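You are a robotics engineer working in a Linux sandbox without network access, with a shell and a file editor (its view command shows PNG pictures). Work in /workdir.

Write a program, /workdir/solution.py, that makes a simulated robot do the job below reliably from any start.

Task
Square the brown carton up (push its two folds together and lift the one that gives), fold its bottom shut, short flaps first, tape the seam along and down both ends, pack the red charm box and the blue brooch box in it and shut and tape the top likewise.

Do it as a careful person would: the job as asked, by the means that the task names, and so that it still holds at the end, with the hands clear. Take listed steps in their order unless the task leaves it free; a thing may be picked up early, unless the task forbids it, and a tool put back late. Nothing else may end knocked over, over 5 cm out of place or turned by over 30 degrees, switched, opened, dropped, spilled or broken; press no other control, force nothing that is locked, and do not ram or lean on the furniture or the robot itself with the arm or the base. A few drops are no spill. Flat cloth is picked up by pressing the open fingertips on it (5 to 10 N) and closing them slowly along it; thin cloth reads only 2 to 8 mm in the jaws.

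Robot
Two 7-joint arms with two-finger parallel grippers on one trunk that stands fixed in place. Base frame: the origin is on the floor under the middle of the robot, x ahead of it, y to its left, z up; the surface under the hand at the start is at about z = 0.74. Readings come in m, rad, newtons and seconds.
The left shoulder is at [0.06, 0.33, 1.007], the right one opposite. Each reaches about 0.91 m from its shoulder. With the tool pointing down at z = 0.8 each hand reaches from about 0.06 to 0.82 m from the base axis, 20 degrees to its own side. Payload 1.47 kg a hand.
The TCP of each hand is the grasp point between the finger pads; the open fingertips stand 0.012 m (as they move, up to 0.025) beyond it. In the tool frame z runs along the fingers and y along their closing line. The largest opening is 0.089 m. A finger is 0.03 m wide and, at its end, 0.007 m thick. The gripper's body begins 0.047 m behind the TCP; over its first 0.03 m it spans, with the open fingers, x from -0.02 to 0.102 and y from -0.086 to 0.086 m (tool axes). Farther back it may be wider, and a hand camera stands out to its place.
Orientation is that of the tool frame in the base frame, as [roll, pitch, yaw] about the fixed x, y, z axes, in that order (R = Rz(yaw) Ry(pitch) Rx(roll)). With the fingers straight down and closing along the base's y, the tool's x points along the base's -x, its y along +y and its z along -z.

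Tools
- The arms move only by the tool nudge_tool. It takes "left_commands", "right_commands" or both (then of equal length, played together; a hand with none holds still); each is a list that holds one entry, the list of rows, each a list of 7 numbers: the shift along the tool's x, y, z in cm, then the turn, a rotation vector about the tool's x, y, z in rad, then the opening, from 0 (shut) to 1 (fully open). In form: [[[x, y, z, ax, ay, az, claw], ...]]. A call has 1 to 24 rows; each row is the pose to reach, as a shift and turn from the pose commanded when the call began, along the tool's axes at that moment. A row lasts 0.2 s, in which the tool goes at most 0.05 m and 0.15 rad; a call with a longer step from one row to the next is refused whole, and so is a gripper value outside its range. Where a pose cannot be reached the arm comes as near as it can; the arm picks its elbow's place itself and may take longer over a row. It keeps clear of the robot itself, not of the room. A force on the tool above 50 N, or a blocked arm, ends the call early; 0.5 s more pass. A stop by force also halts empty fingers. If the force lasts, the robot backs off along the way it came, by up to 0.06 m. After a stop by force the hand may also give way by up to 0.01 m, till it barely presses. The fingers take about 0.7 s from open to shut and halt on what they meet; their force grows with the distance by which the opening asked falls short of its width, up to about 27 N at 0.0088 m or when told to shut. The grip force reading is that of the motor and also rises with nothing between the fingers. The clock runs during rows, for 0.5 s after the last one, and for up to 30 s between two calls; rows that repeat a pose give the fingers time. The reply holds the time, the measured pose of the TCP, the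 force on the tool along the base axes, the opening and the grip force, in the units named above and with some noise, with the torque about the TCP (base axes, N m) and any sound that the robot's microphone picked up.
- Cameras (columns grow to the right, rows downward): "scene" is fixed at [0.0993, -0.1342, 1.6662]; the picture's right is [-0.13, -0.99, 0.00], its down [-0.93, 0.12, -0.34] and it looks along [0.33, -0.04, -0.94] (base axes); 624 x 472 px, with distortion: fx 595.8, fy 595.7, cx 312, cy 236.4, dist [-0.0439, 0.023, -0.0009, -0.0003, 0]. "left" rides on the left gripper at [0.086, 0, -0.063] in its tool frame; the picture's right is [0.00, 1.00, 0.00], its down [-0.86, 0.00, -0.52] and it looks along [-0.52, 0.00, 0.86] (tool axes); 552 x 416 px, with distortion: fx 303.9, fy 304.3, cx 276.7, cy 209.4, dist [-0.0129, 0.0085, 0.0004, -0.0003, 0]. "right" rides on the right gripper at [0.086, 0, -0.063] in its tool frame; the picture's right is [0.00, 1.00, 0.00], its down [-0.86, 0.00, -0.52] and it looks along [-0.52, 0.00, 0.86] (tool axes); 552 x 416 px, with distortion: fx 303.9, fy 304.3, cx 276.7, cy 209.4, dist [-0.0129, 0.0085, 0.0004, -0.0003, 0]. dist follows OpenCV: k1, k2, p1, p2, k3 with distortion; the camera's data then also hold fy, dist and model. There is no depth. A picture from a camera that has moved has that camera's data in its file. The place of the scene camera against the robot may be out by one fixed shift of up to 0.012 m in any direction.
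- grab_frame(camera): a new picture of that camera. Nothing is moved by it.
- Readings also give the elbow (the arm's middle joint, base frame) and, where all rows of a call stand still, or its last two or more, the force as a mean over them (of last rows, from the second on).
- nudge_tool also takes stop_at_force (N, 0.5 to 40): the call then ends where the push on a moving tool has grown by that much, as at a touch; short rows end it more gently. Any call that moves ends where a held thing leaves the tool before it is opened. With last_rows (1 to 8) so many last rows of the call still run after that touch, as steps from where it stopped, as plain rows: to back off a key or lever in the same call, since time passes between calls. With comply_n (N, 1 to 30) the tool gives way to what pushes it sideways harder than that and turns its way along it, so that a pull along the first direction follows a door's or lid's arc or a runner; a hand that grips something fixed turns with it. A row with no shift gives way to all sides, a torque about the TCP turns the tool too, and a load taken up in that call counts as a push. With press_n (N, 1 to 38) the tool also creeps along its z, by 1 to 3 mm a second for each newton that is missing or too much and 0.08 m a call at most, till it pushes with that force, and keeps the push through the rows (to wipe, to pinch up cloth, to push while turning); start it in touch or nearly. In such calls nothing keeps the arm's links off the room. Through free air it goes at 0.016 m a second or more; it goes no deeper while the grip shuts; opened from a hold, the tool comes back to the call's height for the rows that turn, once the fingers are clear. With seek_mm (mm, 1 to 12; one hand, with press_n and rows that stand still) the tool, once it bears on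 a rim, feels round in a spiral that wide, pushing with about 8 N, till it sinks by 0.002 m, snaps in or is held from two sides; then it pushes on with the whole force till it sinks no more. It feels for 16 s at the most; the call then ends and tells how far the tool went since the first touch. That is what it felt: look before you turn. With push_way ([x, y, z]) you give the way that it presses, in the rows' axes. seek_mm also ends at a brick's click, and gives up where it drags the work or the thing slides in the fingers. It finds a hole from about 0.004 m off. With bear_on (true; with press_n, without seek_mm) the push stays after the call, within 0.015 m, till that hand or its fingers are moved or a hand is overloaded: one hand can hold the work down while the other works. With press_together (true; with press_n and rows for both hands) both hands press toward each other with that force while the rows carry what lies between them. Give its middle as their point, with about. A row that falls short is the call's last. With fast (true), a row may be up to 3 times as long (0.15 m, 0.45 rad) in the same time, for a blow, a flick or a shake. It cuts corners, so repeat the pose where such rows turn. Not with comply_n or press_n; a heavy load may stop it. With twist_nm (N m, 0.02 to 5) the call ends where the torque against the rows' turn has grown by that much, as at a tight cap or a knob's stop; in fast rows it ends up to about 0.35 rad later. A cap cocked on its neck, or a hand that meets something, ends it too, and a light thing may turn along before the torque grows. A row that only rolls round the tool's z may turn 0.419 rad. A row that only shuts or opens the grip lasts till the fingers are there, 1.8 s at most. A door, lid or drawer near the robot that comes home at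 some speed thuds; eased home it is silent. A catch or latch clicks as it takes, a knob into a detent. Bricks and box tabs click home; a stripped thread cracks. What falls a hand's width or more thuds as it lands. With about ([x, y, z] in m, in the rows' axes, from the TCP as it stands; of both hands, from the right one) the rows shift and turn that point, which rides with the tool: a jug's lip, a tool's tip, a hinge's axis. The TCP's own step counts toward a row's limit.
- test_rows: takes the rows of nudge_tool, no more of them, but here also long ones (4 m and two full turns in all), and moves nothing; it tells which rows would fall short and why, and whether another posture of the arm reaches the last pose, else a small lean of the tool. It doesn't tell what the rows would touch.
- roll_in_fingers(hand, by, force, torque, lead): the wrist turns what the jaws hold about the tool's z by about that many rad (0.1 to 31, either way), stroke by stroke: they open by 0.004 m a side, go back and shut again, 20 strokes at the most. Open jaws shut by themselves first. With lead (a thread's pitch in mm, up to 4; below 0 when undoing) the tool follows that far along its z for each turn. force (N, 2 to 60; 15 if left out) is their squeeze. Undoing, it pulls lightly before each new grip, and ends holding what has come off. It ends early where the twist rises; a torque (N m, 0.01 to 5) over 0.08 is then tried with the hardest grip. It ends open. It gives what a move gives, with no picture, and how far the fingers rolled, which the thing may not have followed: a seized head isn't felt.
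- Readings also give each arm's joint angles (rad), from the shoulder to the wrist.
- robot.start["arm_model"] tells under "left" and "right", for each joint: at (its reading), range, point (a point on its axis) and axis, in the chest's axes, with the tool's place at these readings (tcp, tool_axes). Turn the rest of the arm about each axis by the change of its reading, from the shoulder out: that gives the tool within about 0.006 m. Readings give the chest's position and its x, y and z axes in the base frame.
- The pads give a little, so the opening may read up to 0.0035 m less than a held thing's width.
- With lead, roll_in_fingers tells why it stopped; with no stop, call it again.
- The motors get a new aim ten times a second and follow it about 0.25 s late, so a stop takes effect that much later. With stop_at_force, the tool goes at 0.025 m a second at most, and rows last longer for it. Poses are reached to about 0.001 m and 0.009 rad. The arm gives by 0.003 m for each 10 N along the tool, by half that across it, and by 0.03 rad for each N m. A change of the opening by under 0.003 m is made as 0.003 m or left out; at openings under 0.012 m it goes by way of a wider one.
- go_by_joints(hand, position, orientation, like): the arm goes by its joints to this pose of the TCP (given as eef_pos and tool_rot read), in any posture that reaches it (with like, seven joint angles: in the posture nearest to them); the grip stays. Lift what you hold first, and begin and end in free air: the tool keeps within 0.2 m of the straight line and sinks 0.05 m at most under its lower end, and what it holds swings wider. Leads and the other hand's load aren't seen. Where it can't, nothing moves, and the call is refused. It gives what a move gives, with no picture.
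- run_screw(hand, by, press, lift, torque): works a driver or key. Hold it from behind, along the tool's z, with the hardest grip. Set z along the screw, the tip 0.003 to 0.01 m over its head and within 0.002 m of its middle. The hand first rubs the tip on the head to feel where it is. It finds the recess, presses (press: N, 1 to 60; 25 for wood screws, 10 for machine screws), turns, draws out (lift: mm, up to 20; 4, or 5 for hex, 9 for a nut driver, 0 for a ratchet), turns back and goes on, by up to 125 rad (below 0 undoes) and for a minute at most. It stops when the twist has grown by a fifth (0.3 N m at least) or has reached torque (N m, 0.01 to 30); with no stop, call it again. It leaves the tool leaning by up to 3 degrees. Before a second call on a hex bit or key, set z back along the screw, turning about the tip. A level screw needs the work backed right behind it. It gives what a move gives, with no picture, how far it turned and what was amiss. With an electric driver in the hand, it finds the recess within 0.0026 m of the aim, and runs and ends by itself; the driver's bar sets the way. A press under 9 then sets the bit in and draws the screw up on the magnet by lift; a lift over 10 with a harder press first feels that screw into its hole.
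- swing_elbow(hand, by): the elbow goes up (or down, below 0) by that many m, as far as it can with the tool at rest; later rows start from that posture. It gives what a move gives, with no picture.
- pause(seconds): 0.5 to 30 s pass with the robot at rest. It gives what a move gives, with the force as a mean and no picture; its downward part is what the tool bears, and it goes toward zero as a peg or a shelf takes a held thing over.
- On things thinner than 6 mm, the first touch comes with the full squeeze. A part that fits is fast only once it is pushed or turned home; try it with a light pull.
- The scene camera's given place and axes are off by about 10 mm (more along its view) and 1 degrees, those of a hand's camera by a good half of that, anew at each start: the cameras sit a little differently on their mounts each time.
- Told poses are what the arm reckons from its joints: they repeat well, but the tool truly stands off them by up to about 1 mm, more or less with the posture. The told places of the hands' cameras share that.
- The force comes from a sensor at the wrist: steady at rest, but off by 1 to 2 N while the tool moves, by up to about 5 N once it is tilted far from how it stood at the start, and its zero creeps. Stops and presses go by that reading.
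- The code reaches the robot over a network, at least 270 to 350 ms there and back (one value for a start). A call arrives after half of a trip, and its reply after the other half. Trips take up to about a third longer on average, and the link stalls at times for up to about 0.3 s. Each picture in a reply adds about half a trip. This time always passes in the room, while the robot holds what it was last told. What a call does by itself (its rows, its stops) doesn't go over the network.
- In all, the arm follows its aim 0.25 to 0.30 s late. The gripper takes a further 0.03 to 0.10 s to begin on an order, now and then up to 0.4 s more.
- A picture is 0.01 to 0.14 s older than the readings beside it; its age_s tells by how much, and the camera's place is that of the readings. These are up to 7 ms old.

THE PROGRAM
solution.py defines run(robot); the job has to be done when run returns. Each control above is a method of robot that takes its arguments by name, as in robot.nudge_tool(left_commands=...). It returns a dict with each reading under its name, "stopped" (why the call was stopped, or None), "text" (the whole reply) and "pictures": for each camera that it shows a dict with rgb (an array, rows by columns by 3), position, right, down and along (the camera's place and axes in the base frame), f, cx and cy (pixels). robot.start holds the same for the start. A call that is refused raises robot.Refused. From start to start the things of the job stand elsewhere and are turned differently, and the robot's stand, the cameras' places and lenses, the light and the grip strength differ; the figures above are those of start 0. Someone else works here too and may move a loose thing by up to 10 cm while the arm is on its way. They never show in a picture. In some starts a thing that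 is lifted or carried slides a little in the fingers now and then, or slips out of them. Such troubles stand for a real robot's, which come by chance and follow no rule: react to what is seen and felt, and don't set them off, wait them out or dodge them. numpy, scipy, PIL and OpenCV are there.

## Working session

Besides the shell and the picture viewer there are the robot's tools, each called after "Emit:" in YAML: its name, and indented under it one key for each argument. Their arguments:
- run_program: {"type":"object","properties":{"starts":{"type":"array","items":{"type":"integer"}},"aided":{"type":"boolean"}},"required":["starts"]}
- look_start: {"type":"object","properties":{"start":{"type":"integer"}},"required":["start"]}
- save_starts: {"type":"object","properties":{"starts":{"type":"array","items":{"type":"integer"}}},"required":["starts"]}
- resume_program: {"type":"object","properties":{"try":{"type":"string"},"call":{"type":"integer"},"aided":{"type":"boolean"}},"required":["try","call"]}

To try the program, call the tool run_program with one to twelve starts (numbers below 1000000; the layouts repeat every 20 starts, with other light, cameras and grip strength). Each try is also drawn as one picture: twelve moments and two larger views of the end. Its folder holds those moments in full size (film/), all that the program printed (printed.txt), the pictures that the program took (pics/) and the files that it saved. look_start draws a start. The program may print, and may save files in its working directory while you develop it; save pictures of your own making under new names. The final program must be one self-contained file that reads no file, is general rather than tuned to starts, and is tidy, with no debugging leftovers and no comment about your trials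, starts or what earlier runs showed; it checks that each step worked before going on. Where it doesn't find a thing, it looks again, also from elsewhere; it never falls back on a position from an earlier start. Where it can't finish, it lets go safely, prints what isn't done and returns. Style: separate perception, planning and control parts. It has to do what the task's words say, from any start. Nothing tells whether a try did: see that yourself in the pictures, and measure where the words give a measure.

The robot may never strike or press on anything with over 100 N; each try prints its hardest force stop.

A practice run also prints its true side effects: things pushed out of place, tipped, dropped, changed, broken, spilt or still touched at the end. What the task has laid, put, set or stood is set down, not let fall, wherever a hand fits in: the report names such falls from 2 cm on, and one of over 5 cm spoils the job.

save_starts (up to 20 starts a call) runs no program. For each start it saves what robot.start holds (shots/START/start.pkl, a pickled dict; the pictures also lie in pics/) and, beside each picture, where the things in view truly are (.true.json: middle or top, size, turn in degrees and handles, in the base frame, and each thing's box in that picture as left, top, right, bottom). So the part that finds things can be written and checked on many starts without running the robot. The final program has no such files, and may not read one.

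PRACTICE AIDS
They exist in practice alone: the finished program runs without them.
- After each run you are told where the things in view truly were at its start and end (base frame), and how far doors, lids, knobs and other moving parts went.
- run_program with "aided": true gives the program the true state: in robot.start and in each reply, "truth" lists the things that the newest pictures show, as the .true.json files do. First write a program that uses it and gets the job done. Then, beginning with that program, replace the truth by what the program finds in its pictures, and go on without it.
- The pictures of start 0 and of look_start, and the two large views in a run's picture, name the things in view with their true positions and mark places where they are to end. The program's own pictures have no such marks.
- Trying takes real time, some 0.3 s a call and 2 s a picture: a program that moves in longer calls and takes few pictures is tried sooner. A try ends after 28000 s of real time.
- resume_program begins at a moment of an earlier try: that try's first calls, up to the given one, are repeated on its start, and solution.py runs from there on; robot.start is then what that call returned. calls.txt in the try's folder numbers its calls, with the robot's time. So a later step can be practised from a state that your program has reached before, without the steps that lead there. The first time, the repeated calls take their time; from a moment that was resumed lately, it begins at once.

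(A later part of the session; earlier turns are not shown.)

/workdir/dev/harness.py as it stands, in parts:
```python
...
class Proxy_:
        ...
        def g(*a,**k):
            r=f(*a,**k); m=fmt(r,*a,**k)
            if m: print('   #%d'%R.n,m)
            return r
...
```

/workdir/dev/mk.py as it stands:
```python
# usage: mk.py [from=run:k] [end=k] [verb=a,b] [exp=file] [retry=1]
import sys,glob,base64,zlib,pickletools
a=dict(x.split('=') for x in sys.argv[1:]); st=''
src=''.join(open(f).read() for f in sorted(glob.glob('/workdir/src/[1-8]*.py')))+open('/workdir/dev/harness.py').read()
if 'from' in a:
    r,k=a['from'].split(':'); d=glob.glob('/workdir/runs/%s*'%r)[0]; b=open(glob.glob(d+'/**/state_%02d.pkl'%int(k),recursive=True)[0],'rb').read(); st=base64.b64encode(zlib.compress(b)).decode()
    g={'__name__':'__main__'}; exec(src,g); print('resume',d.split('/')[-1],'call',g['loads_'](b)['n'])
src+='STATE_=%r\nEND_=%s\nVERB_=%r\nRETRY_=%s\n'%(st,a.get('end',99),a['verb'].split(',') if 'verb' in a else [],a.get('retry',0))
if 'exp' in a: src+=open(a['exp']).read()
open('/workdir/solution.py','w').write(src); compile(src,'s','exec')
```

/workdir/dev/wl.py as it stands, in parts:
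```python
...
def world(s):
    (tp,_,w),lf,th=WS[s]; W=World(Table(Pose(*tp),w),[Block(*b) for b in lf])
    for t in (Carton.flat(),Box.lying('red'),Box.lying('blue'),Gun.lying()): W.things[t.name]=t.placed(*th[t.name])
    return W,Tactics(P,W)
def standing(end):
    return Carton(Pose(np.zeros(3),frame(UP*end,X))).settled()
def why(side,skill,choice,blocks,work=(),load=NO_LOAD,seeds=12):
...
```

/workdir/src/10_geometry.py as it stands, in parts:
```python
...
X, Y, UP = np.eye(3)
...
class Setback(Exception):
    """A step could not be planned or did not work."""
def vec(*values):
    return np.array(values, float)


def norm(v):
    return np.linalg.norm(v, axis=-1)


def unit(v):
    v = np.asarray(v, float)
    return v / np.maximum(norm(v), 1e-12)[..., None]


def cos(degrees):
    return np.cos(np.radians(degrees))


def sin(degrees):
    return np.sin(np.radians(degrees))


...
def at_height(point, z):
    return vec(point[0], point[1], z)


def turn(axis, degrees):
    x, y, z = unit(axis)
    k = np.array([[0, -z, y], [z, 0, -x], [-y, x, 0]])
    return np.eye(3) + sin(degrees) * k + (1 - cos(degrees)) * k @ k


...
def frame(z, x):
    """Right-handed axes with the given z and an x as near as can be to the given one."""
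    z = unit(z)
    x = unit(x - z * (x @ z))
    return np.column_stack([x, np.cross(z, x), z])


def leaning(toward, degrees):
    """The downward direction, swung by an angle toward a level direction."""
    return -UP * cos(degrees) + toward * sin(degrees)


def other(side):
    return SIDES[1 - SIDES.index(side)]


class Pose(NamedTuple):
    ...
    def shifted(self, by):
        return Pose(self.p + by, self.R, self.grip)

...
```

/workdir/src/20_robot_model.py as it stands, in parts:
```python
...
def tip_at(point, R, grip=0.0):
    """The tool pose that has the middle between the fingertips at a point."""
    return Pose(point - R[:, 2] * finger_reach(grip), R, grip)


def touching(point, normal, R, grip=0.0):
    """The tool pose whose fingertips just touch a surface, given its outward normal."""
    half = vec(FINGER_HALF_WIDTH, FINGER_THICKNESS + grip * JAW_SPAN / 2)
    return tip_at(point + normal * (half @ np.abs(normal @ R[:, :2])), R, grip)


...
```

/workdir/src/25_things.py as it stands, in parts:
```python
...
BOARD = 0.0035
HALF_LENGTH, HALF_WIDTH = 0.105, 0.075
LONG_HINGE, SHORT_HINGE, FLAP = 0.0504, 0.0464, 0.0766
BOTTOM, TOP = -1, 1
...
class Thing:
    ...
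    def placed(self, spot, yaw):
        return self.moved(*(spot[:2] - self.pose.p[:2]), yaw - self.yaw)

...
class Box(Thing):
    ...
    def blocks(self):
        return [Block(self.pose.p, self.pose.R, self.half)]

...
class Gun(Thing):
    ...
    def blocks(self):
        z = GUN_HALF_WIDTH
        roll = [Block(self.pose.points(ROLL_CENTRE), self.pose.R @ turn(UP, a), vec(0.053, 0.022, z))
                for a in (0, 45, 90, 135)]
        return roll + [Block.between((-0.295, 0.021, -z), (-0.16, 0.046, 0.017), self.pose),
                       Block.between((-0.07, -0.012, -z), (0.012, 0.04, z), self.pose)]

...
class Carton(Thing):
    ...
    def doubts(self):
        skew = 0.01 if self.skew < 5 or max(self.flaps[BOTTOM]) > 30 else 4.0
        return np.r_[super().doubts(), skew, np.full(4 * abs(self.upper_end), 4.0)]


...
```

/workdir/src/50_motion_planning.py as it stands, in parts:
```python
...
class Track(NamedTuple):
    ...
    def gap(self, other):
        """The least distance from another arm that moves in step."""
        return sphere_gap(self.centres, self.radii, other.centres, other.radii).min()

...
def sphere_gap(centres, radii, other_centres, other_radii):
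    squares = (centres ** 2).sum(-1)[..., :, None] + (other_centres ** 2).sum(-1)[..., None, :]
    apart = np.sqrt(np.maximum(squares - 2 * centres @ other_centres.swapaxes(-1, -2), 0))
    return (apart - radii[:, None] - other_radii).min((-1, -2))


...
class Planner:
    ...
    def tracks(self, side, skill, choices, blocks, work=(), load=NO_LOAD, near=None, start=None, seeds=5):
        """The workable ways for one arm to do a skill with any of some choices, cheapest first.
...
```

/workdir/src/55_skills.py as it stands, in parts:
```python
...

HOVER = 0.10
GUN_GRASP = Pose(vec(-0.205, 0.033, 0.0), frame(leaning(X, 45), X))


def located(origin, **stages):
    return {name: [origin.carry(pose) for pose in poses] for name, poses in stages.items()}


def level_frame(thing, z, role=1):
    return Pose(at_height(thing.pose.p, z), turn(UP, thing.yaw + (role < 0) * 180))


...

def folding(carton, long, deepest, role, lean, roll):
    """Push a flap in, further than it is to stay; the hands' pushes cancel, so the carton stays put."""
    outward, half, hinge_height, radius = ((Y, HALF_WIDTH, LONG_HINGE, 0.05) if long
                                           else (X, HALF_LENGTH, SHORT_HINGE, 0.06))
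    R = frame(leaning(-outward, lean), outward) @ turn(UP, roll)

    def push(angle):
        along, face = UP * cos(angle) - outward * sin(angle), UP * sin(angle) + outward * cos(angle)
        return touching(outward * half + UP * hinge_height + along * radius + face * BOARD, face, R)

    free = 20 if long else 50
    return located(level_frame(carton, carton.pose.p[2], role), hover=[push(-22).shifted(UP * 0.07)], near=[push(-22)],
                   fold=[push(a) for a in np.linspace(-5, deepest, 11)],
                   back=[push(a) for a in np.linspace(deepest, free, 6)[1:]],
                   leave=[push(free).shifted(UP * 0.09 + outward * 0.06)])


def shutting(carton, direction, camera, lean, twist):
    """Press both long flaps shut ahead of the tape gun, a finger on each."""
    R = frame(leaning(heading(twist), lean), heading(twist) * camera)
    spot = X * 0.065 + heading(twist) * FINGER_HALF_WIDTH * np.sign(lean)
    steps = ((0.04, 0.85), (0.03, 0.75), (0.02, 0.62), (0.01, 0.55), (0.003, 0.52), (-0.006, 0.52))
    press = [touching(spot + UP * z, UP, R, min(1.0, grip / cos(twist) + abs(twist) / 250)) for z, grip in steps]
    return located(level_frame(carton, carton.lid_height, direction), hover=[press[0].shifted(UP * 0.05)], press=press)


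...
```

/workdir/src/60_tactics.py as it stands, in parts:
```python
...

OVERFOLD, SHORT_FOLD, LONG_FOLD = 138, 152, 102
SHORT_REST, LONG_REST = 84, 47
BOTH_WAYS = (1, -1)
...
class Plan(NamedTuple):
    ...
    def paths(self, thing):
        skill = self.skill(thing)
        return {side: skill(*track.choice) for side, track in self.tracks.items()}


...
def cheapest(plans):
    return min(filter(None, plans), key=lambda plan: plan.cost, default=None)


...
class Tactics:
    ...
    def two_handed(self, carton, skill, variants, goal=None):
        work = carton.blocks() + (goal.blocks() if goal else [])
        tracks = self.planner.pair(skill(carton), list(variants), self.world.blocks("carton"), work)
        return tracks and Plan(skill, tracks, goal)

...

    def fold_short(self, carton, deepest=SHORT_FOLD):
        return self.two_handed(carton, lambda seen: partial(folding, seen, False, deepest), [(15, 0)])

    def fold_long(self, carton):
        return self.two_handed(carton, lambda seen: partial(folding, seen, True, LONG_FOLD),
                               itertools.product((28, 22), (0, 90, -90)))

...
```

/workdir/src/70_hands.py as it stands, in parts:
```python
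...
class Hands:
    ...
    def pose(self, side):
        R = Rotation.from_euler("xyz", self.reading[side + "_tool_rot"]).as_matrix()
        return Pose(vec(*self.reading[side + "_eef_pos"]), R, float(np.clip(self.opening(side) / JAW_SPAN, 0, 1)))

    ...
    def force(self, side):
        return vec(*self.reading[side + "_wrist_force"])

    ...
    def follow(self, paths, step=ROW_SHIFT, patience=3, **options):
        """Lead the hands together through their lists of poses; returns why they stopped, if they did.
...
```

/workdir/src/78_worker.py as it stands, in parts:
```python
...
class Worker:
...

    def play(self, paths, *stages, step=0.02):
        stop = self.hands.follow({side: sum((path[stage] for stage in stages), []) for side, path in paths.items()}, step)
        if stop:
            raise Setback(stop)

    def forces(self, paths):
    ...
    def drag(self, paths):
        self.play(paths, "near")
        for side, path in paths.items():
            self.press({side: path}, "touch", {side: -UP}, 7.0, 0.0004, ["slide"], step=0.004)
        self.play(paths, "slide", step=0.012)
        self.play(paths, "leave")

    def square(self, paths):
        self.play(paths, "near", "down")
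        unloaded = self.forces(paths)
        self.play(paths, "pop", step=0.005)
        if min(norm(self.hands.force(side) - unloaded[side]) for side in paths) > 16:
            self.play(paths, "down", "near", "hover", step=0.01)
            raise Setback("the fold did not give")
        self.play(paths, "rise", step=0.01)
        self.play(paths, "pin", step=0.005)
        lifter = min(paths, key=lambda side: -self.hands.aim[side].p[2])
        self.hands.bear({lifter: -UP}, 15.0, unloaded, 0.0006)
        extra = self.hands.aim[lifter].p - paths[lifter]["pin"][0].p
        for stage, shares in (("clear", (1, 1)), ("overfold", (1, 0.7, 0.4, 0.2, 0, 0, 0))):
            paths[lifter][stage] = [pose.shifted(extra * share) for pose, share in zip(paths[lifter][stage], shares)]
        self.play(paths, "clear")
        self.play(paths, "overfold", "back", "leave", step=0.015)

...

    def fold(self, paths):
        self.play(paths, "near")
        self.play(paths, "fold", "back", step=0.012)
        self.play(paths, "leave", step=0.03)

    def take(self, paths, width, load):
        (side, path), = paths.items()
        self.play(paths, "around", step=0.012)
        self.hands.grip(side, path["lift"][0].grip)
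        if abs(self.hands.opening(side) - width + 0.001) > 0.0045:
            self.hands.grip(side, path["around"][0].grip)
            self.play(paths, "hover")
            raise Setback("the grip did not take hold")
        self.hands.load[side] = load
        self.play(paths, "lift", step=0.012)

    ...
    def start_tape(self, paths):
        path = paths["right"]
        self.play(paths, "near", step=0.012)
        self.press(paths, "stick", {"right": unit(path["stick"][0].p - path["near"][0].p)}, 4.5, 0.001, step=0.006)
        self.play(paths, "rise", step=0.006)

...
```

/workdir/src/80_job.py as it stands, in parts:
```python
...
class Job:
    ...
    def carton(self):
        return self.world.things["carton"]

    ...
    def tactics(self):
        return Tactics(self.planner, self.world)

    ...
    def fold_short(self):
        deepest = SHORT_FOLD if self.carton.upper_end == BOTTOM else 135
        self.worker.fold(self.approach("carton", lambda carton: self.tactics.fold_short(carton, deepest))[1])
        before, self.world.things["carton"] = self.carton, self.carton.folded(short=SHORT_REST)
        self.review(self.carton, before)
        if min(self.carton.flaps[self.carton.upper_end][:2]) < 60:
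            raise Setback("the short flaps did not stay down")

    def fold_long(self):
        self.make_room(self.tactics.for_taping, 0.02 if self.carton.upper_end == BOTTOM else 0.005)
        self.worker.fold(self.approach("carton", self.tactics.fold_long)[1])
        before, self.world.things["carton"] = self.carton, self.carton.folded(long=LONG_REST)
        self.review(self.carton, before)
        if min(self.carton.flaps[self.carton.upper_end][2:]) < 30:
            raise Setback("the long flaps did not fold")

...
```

```bash
cd /workdir && python3 - <<'E'
def sub(f,a,b):
    s=open(f).read(); assert s.count(a)==1,(f,a,s.count(a)); open(f,'w').write(s.replace(a,b))
s=open('src/55_skills.py').read()
a=s.index('def folding('); b=s.index('def shutting(')
s=s[:a]+'''def flap_pusher(hinge, radius, lean, roll):
    """Gives, for an angle, the shut hand that pushes a flap to it; the hinge's middle is given from the carton's."""
    outward = unit(at_height(hinge, 0))
    R = frame(leaning(-outward, lean), outward) @ turn(UP, roll)

    def push(angle):
        along, face = UP * cos(angle) - outward * sin(angle), UP * sin(angle) + outward * cos(angle)
        return touching(hinge + along * radius + face * BOARD, face, R)
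    return push


def short_folding(carton, deepest, role):
    """Push the short flaps in, further than they are to stay; the hands' pushes cancel, so the carton stays put."""
    push = flap_pusher(vec(HALF_LENGTH, 0, SHORT_HINGE), 0.06, 15, 0)
    return located(level_frame(carton, carton.pose.p[2], role), hover=[push(-22).shifted(UP * 0.07)], near=[push(-22)],
                   fold=[push(a) for a in np.linspace(-5, deepest, 11)],
                   back=[push(a) for a in np.linspace(deepest, 45, 6)[1:]],
                   leave=[push(45).shifted(vec(0.06, 0, 0.09))])


def long_folding(carton, first, role, lean, roll):
    """Fold the long flaps in, one after the other.

    Raised short flaps would jam them, so the second hand's open jaws hold those down till the first flap does.
    """
    push = flap_pusher(vec(0, HALF_WIDTH, LONG_HINGE), 0.05, lean, roll)
    ready, fold = push(-22), [push(a) for a in np.linspace(-5, LONG_FOLD, 8)]
    if role == first:
        stages = dict(hover=[ready.shifted(UP * 0.07)], near=[ready], hold=[ready], first=fold,
                      cross=fold[-1:] * 3, second=fold[-1:] * 8)
    else:
        hold = tip_at(vec(0, 0.028, SHORT_HINGE + BOARD - 0.006), frame(-UP, Y), 1.0)
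        stages = dict(hover=[hold.shifted(UP * 0.12)], near=[hold.shifted(UP * 0.055)], hold=[hold], first=[hold] * 8,
                      cross=[hold.shifted(UP * 0.12), ready.shifted(UP * 0.07), ready], second=fold)
    return located(level_frame(carton, carton.pose.p[2], role), **stages,
                   back=[push(a) for a in np.linspace(LONG_FOLD, 15, 6)[1:]],
                   leave=[push(15).shifted(vec(0, 0.06, 0.09))])


'''+s[b:]
s=s.replace('HOVER = 0.10\n','HOVER = 0.10\nLONG_FOLD = 100\n')
s=s.replace('steps = ((0.04, 0.85), (0.03, 0.75)','steps = ((0.055, 1.0), (0.04, 0.85), (0.03, 0.75)')
open('src/55_skills.py','w').write(s)
sub('src/60_tactics.py','OVERFOLD, SHORT_FOLD, LONG_FOLD = 138, 152, 102\nSHORT_REST, LONG_REST = 84, 47','OVERFOLD, SHORT_FOLD = 138, 135\nSHORT_REST, LONG_REST = 70, 42')
sub('src/60_tactics.py','partial(folding, seen, False, deepest), [(15, 0)])','partial(short_folding, seen, deepest), [()])')
sub('src/60_tactics.py','''        return self.two_handed(carton, lambda seen: partial(folding, seen, True, LONG_FOLD),
                               itertools.product((28, 22), (0, 90, -90)))''','''        return cheapest(self.two_handed(carton, lambda seen, first=first: partial(long_folding, seen, first),
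                                        itertools.product((28, 40), (0, 90, -90))) for first in BOTH_WAYS)''')
sub('src/25_things.py','max(self.flaps[BOTTOM]) > 30','self.flaps[BOTTOM][2] > 70')
sub('src/78_worker.py','''    def fold(self, paths):
        self.play(paths, "near")
        self.play(paths, "fold", "back", step=0.012)
        self.play(paths, "leave", step=0.03)
''','''    def fold_short(self, paths):
        self.approach(paths, "near")
        self.play(paths, "fold", guard=20)
        self.play(paths, "back", "leave")

    def fold_long(self, paths):
        self.approach(paths, "near")
        self.play(paths, "hold", guard=25)
        self.play(paths, "first", guard=35)
        self.play(paths, "cross")
        self.play(paths, "second", guard=35)
        self.play(paths, "back", "leave")
''')
sub('src/78_worker.py','''    def play(self, paths, *stages, step=0.02):
        stop = self.hands.follow({side: sum((path[stage] for stage in stages), []) for side, path in paths.items()}, step)
        if stop:
            raise Setback(stop)
''','''    def play(self, paths, *stages, step=0.02, guard=None):
        """With a guard the hands go slowly, and it is a setback if they meet that much more force."""
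        poses = {side: sum((path[stage] for stage in stages), []) for side, path in paths.items()}
        stop = self.hands.follow(poses, step, **({"stop_at_force": guard} if guard else {}))
        if stop:
            raise Setback(stop)

    def approach(self, paths, *stages):
        self.play(paths, *stages, guard=12)
''')
s=open('src/78_worker.py').read()
s=s.replace('self.play(paths, "near")','self.approach(paths, "near")').replace('self.play(paths, "near", "down")','self.approach(paths, "near", "down")').replace('self.play(paths, "around", step=0.012)','self.approach(paths, "around")').replace('self.play(paths, "near", step=0.012)','self.approach(paths, "near")')
open('src/78_worker.py','w').write(s)
sub('src/80_job.py','''        deepest = SHORT_FOLD if self.carton.upper_end == BOTTOM else 135
        self.worker.fold(self.approach("carton", lambda carton: self.tactics.fold_short(carton, deepest))[1])''','''        self.worker.fold_short(self.approach("carton", self.tactics.fold_short)[1])''')
sub('src/80_job.py','self.worker.fold(self.approach("carton", self.tactics.fold_long)[1])','self.worker.fold_long(self.approach("carton", self.tactics.fold_long)[1])')
sub('src/80_job.py','[:2]) < 60','[:2]) < 50')
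sub('src/80_job.py','[2:]) < 30','[2:]) < 27')
E
python3 dev/mk.py from=037:3 verb=fold*,back,hold,first,cross,second,press,stick,rise,along,down,cut,lift; head -20 runs/037_start0/printed.txt | cut -c1-150 | tail -15
```

```text
resume 037_start0 call 140
     #91 rise. l F[1.5 5.2 4.8] e[4. 3. 2.] o0.0 r F[-0.4 -2.4  0. ] e[ 0. -2.  2.] o47.2 sk65  @387,-200
     #92 rise. l F[2.  5.1 1. ] e[ 2.  3. -0.] o0.0 r F[-1.  -4.8  0.9] e[ 0. -2.  2.] o47.2 sk67  @387,-197
     #93 rise. l F[ 0.8  4.1 -0.4] e[ 2.  3. -1.] o0.0 r F[-1.3 -4.7  1.5] e[ 1. -2.  2.] o49.6 sk84  @387,-197
     #94 pin l F[ 1.4  4.9 -0.4] e[ 2.  3. -1.] o0.0 r F[-2.4 -3.1  8.7] e[ 1. -2.  4.] o47.6 sk89  @387,-198
     #96 clear l F[ 0.4 -0.2  0.8] e[-0.  1.  0.] o0.0 r F[-3.7 -2.4 14.9] e[ 1. -1.  7.] o48.0 sk89  @387,-198
     #97 overfold. l F[ 0.2 -0.2  0.6] e[-0.  0. -0.] o0.0 r F[-2.6 -0.9 14.5] e[ 1. -1.  6.] o50.0 sk96  @388,-198
     #98 overfold. l F[-0.1 -0.2  0.5] e[-0.  0. -0.] o0.0 r F[-2.9  0.2 12.7] e[ 1. -0.  6.] o50.0 sk102  @388,-198
     #99 overfold. l F[ 0.2 -0.2  0.5] e[ 0.  0. -0.] o0.0 r F[0.  0.8 9.4] e[2. 1. 5.] o48.0 sk110  @388,-198
     #100 overfold. l F[0.2 0.  0.5] e[ 0.  0. -0.] o0.0 r F[-0.1  2.   8.1] e[2. 1. 4.] o46.3 sk117  @388,-198
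     #101 overfold. l F[0.1 0.  0.5] e[ 0.  0. -0.] o0.0 r F[1.2 1.6 4.8] e[2. 2. 3.] o45.6 sk124  @388,-198
   #102 nudge_tool stopped in row 2 (right hand): the held thing left the tool; the comma
     #103 overfold. l F[ 0.3 -0.1  0.4] e[ 0.  0. -0.] o0.0 r F[-0.7  0.9  2.2] e[1. 0. 1.] o44.8 sk132  @386,-203
     #104 overfold. l F[ 0.2 -0.1  0.3] e[-0.  0. -0.] o0.0 r F[-2.8 -4.1 12.7] e[ 2. -2.  6.] o46.1 sk135  @389,-200
   #105 nudge_tool stopped in row 3 (right hand): the held thing left the tool; the comma
     #106 back l F[ 0.1 -0.1  0.2] e[-0.  0. -0.] o0.0 r F[ 0.1 -0.6 -0.9] e[-0. -0. -0.] o44.4 sk86  @386,-204
```

```bash
cd /workdir && grep -c "long_folding" src/55_skills.py src/60_tactics.py && tail -4 solution.py | cut -c1-120 && ls runs | tail -3
```

```text
src/55_skills.py:1
src/60_tactics.py:1
STATE_='eJzNWHlcE9cWJiQs4oLYSLEqrlXBtWKtPpcbAR2FFnG3biEJA0kISUgyCrjSNlLs+KwyuGJFULBW0QIqVWRwKypUxQ0RF1YRscBDFEWRd2cmCXtC
END_=99
VERB_=['fold*', 'back', 'hold', 'first', 'cross', 'second', 'press', 'stick', 'rise', 'along', 'down', 'cut', 'lift']
RETRY_=0
035_start0
036_start0
037_start0
```

Emit:
resume_program:
  try: "037_start0"
  call: 140
  aided: true

```text
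start 0: the program ran to its end; ended at 351 s after 66 calls; force stops 0; side effects: none; picture: runs/038_start0/film.png
truly, at the start (base frame, m): brown carton middle [0.413, -0.212, 0.742], turned -109.0 degrees; red charm box middle [0.511, 0.015, 0.755], turned 173.0 degrees; brown carton inside top [0.371, -0.198, 0.818], turned -109.0 degrees; blue brooch box middle [0.338, -0.003, 0.757], turned 3.0 degrees; red tape gun middle [0.385, -0.55, 0.769], turned 1.0 degrees; brown carton right top flap middle [0.435, -0.41, 0.744], turned to -0.0 degrees (shut 90.0, open 0.0); brown carton back top flap middle [0.449, -0.383, 0.751], turned to 0.0 degrees (shut 90.0, open 0.0); brown carton back wall middle [0.365, -0.354, 0.751], turned to 178.0 degrees (shut 90.0, open 0.0); brown carton back bottom flap middle [0.281, -0.326, 0.751], turned to 0.0 degrees (shut 90.0, open 0.0); brown carton front top flap middle [0.497, -0.241, 0.742], turned to 0.0 degrees (shut 90.0, open 0.0); brown carton left bottom flap middle [0.342, -0.156, 0.748], turned to 0.0 degrees (shut 90.0, open 0.0); brown carton left top flap middle [0.503, -0.211, 0.748], turned to 0.0 degrees (shut 90.0, open 0.0); carton leaflet middle [0.668, -0.22, 0.873], turned -88.0 degrees; brown carton left wall middle [0.423, -0.184, 0.748], turned to 2.0 degrees (shut 90.0, open 0.0); brown carton front bottom flap middle [0.329, -0.184, 0.742], turned to 0.0 degrees (shut 90.0, open 0.0)
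truly, at the end (base frame, m): brown carton middle [0.355, -0.053, 0.866], turned -155.0 degrees; red charm box middle [0.511, 0.015, 0.755], turned 173.0 degrees; brown carton inside top [0.387, -0.123, 0.911], turned -155.0 degrees; blue brooch box middle [0.339, -0.002, 0.757], turned 3.0 degrees; brown carton front bottom flap middle [0.355, -0.054, 0.955], turned to 1.4 degrees (shut 90.0, open 0.0); brown carton left bottom flap middle [0.449, -0.093, 0.929], turned to 66.2 degrees (shut 90.0, open 0.0); brown carton right bottom flap middle [0.32, -0.155, 0.928], turned to 67.4 degrees (shut 90.0, open 0.0); brown carton back bottom flap middle [0.414, -0.194, 0.955], turned to 1.2 degrees (shut 90.0, open 0.0); brown carton left wall middle [0.482, -0.079, 0.866], turned to 87.8 degrees (shut 90.0, open 0.0); brown carton right wall middle [0.288, -0.169, 0.866], turned to 87.8 degrees (shut 90.0, open 0.0); brown carton back wall middle [0.415, -0.195, 0.866], turned to 92.2 degrees (shut 90.0, open 0.0); red tape gun middle [0.385, -0.55, 0.769], turned 1.0 degrees; brown carton front top flap middle [0.355, -0.053, 0.778], turned to 0.4 degrees (shut 90.0, open 0.0); brown carton left top flap middle [0.482, -0.079, 0.782], turned to -0.0 degrees (shut 90.0, open 0.0)
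truly, parts that move: brown carton right top flap turns from 90 (shut) to 0 (open) degrees: -0 at the start, -0.1 to -0 on the way, -0.1 at the end; brown carton back top flap turns from 90 (shut) to 0 (open) degrees: 0 at the start, -4.2 to 0.6 on the way, 0.1 at the end; brown carton back wall turns from 90 (shut) to 0 (open) degrees: 178 at the start, 45 to 178 on the way, 92.2 at the end; brown carton back bottom flap turns from 90 (shut) to 0 (open) degrees: 0 at the start, -2.3 to 8.9 on the way, 1.2 at the end; brown carton front top flap turns from 90 (shut) to 0 (open) degrees: 0 at the start, 0 to 10.4 on the way, 0.4 at the end; brown carton left bottom flap turns from 90 (shut) to 0 (open) degrees: 0 at the start, 0 to 128.5 on the way, 66.2 at the end; brown carton left top flap turns from 90 (shut) to 0 (open) degrees: 0 at the start, 0 to 0 on the way, -0 at the end; brown carton left wall turns from 90 (shut) to 0 (open) degrees: 2 at the start, 2 to 135 on the way, 87.8 at the end
  -0.2  0.1] e[ 0. -0.  0.] o0.0 r F[-0.3 -0.4 -0.7] e[-1. -0. -0.] o0.0 sk91  @319,-184
     #151 fold. l F[ 0.3  2.6 -0.3] e[ 0.  0. -0.] o0.0 r F[-0.2 -2.7 -0.8] e[-0. -1.  0.] o0.0 sk89 B9,9,0,0 @319,-183
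     #152 fold. l F[0.2 4.3 0.1] e[ 1.  2. -0.] o0.0 r F[ 0.2 -3.9 -0.9] e[ 0. -1. -0.] o0.0 sk89 B24,24,0,0 @319,-182
     #153 fold. l F[-0.1  3.7  0.9] e[0. 1. 0.] o0.0 r F[ 0.4 -3.8  0.1] e[-0. -1.  1.] o0.0 sk88 B37,35,0,0 @319,-181
     #154 fold. l F[0.6 1.7 2.6] e[1. 0. 2.] o0.0 r F[ 0.  -3.5  0.7] e[ 0. -0.  1.] o0.0 sk88 B49,49,0,0 @319,-181
     #155 fold. l F[0.7 2.  2.7] e[0. 0. 1.] o0.0 r F[-1.  -1.5  1.7] e[-0. -0.  1.] o0.0 sk88 B64,63,0,0 @319,-181
     #156 fold. l F[0.7 3.1 3.8] e[-0.  1.  1.] o0.0 r F[ 0.7 -2.6  2.4] e[ 0. -1.  1.] o0.0 sk88 B76,76,0,0 @319,-181
     #157 fold. l F[0.1 1.4 4.1] e[0. 0. 2.] o0.0 r F[ 0.2 -2.2  3.2] e[ 0. -0.  2.] o0.0 sk88 B89,88,0,0 @319,-181
     #158 fold. l F[0.4 0.9 3.9] e[-0. -0.  2.] o0.0 r F[ 0.4 -0.9  3.2] e[-0. -0.  1.] o0.0 sk88 B102,103,0,0 @319,-181
     #159 fold. l F[0.3 0.3 4. ] e[ 0. -1.  2.] o0.0 r F[0.1 0.  3.7] e[0. 1. 2.] o0.0 sk88 B115,116,0,0 @319,-181
     #160 fold. l F[ 0.1 -0.8  3.5] e[ 0. -1.  2.] o0.0 r F[0.  0.9 2.7] e[0. 1. 1.] o0.0 sk88 B128,131,0,0 @319,-181
   #168 see 396,-184,-91 sk89 68,66,2,0 s0.92 err 1,-1,1/-0.0 | sk88 B66,68,0,0 @318,-180
[4] fold the bottom's long flaps #168 t=251 real 37
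   #175 at carton cost 0.24 {'r': (1, -1)} err 1,-1,1/-0.0 -> 414,-186,-155 sk89 68,66,2,0
     #179 down r F[-0.3 -0.1 -1.2] e[ 0. -0. -0.] o3.6 sk87 B66,67,0,0 @386,-114
   #186 see 415,-187,-155 sk87 68,66,2,-1 s0.89 err 0,-2,1/0.5 | sk87 B66,67,0,0 @386,-114
   #186 see blue box s0.74 err -0,1,0/-0.2
   #193 at carton cost 1.96 {'l': (-1, 28, 0), 'r': (1, 40, 0)} err -1,-2,1/0.4 
     #195 hold l F[ 1.1 -0.5  3.6] e[0. 0. 1.] o88.8 r F[-0.2 -0.2 -1. ] e[-0. -0.  0.] o0.0 sk87 B94,94,0,0 @386,-114
     #196 first l F[-1.8  4.2  4.7] e[0. 1. 1.] o88.8 r F[ 3.4 -7.9  5.8] e[ 3. -4.  4.] o0.0 sk88 B93,92,11,9 T0,0,10,-4 @361,-63
     #197 cross l F[ 0.2 -0.2  0.7] e[1. 0. 0.] o0.0 r F[-0.2  0.4 -1.2] e[-0. -0. -0.] o0.0 sk88 B66,76,0,1 T0,0,1,-2 @356,-53
     #198 second l F[-1.6  2.   1.7] e[0. 1. 1.] o0.0 r F[ 1.2 -2.5 -1.1] e[ 1. -1.  0.] o0.0 sk89 B66,68,5,1 @356,-57
   #206 see 384,-125,-155 sk87 64,62,2,0 s0.90 err 0,-1,1/0.1 | sk88 B66,67,1,1 @355,-53
   #206 see blue box s0.73 err -0,-5,0/-0.1
FAIL #206 Setback('the long flaps did not fold')
end #206 t=350 real 137
```

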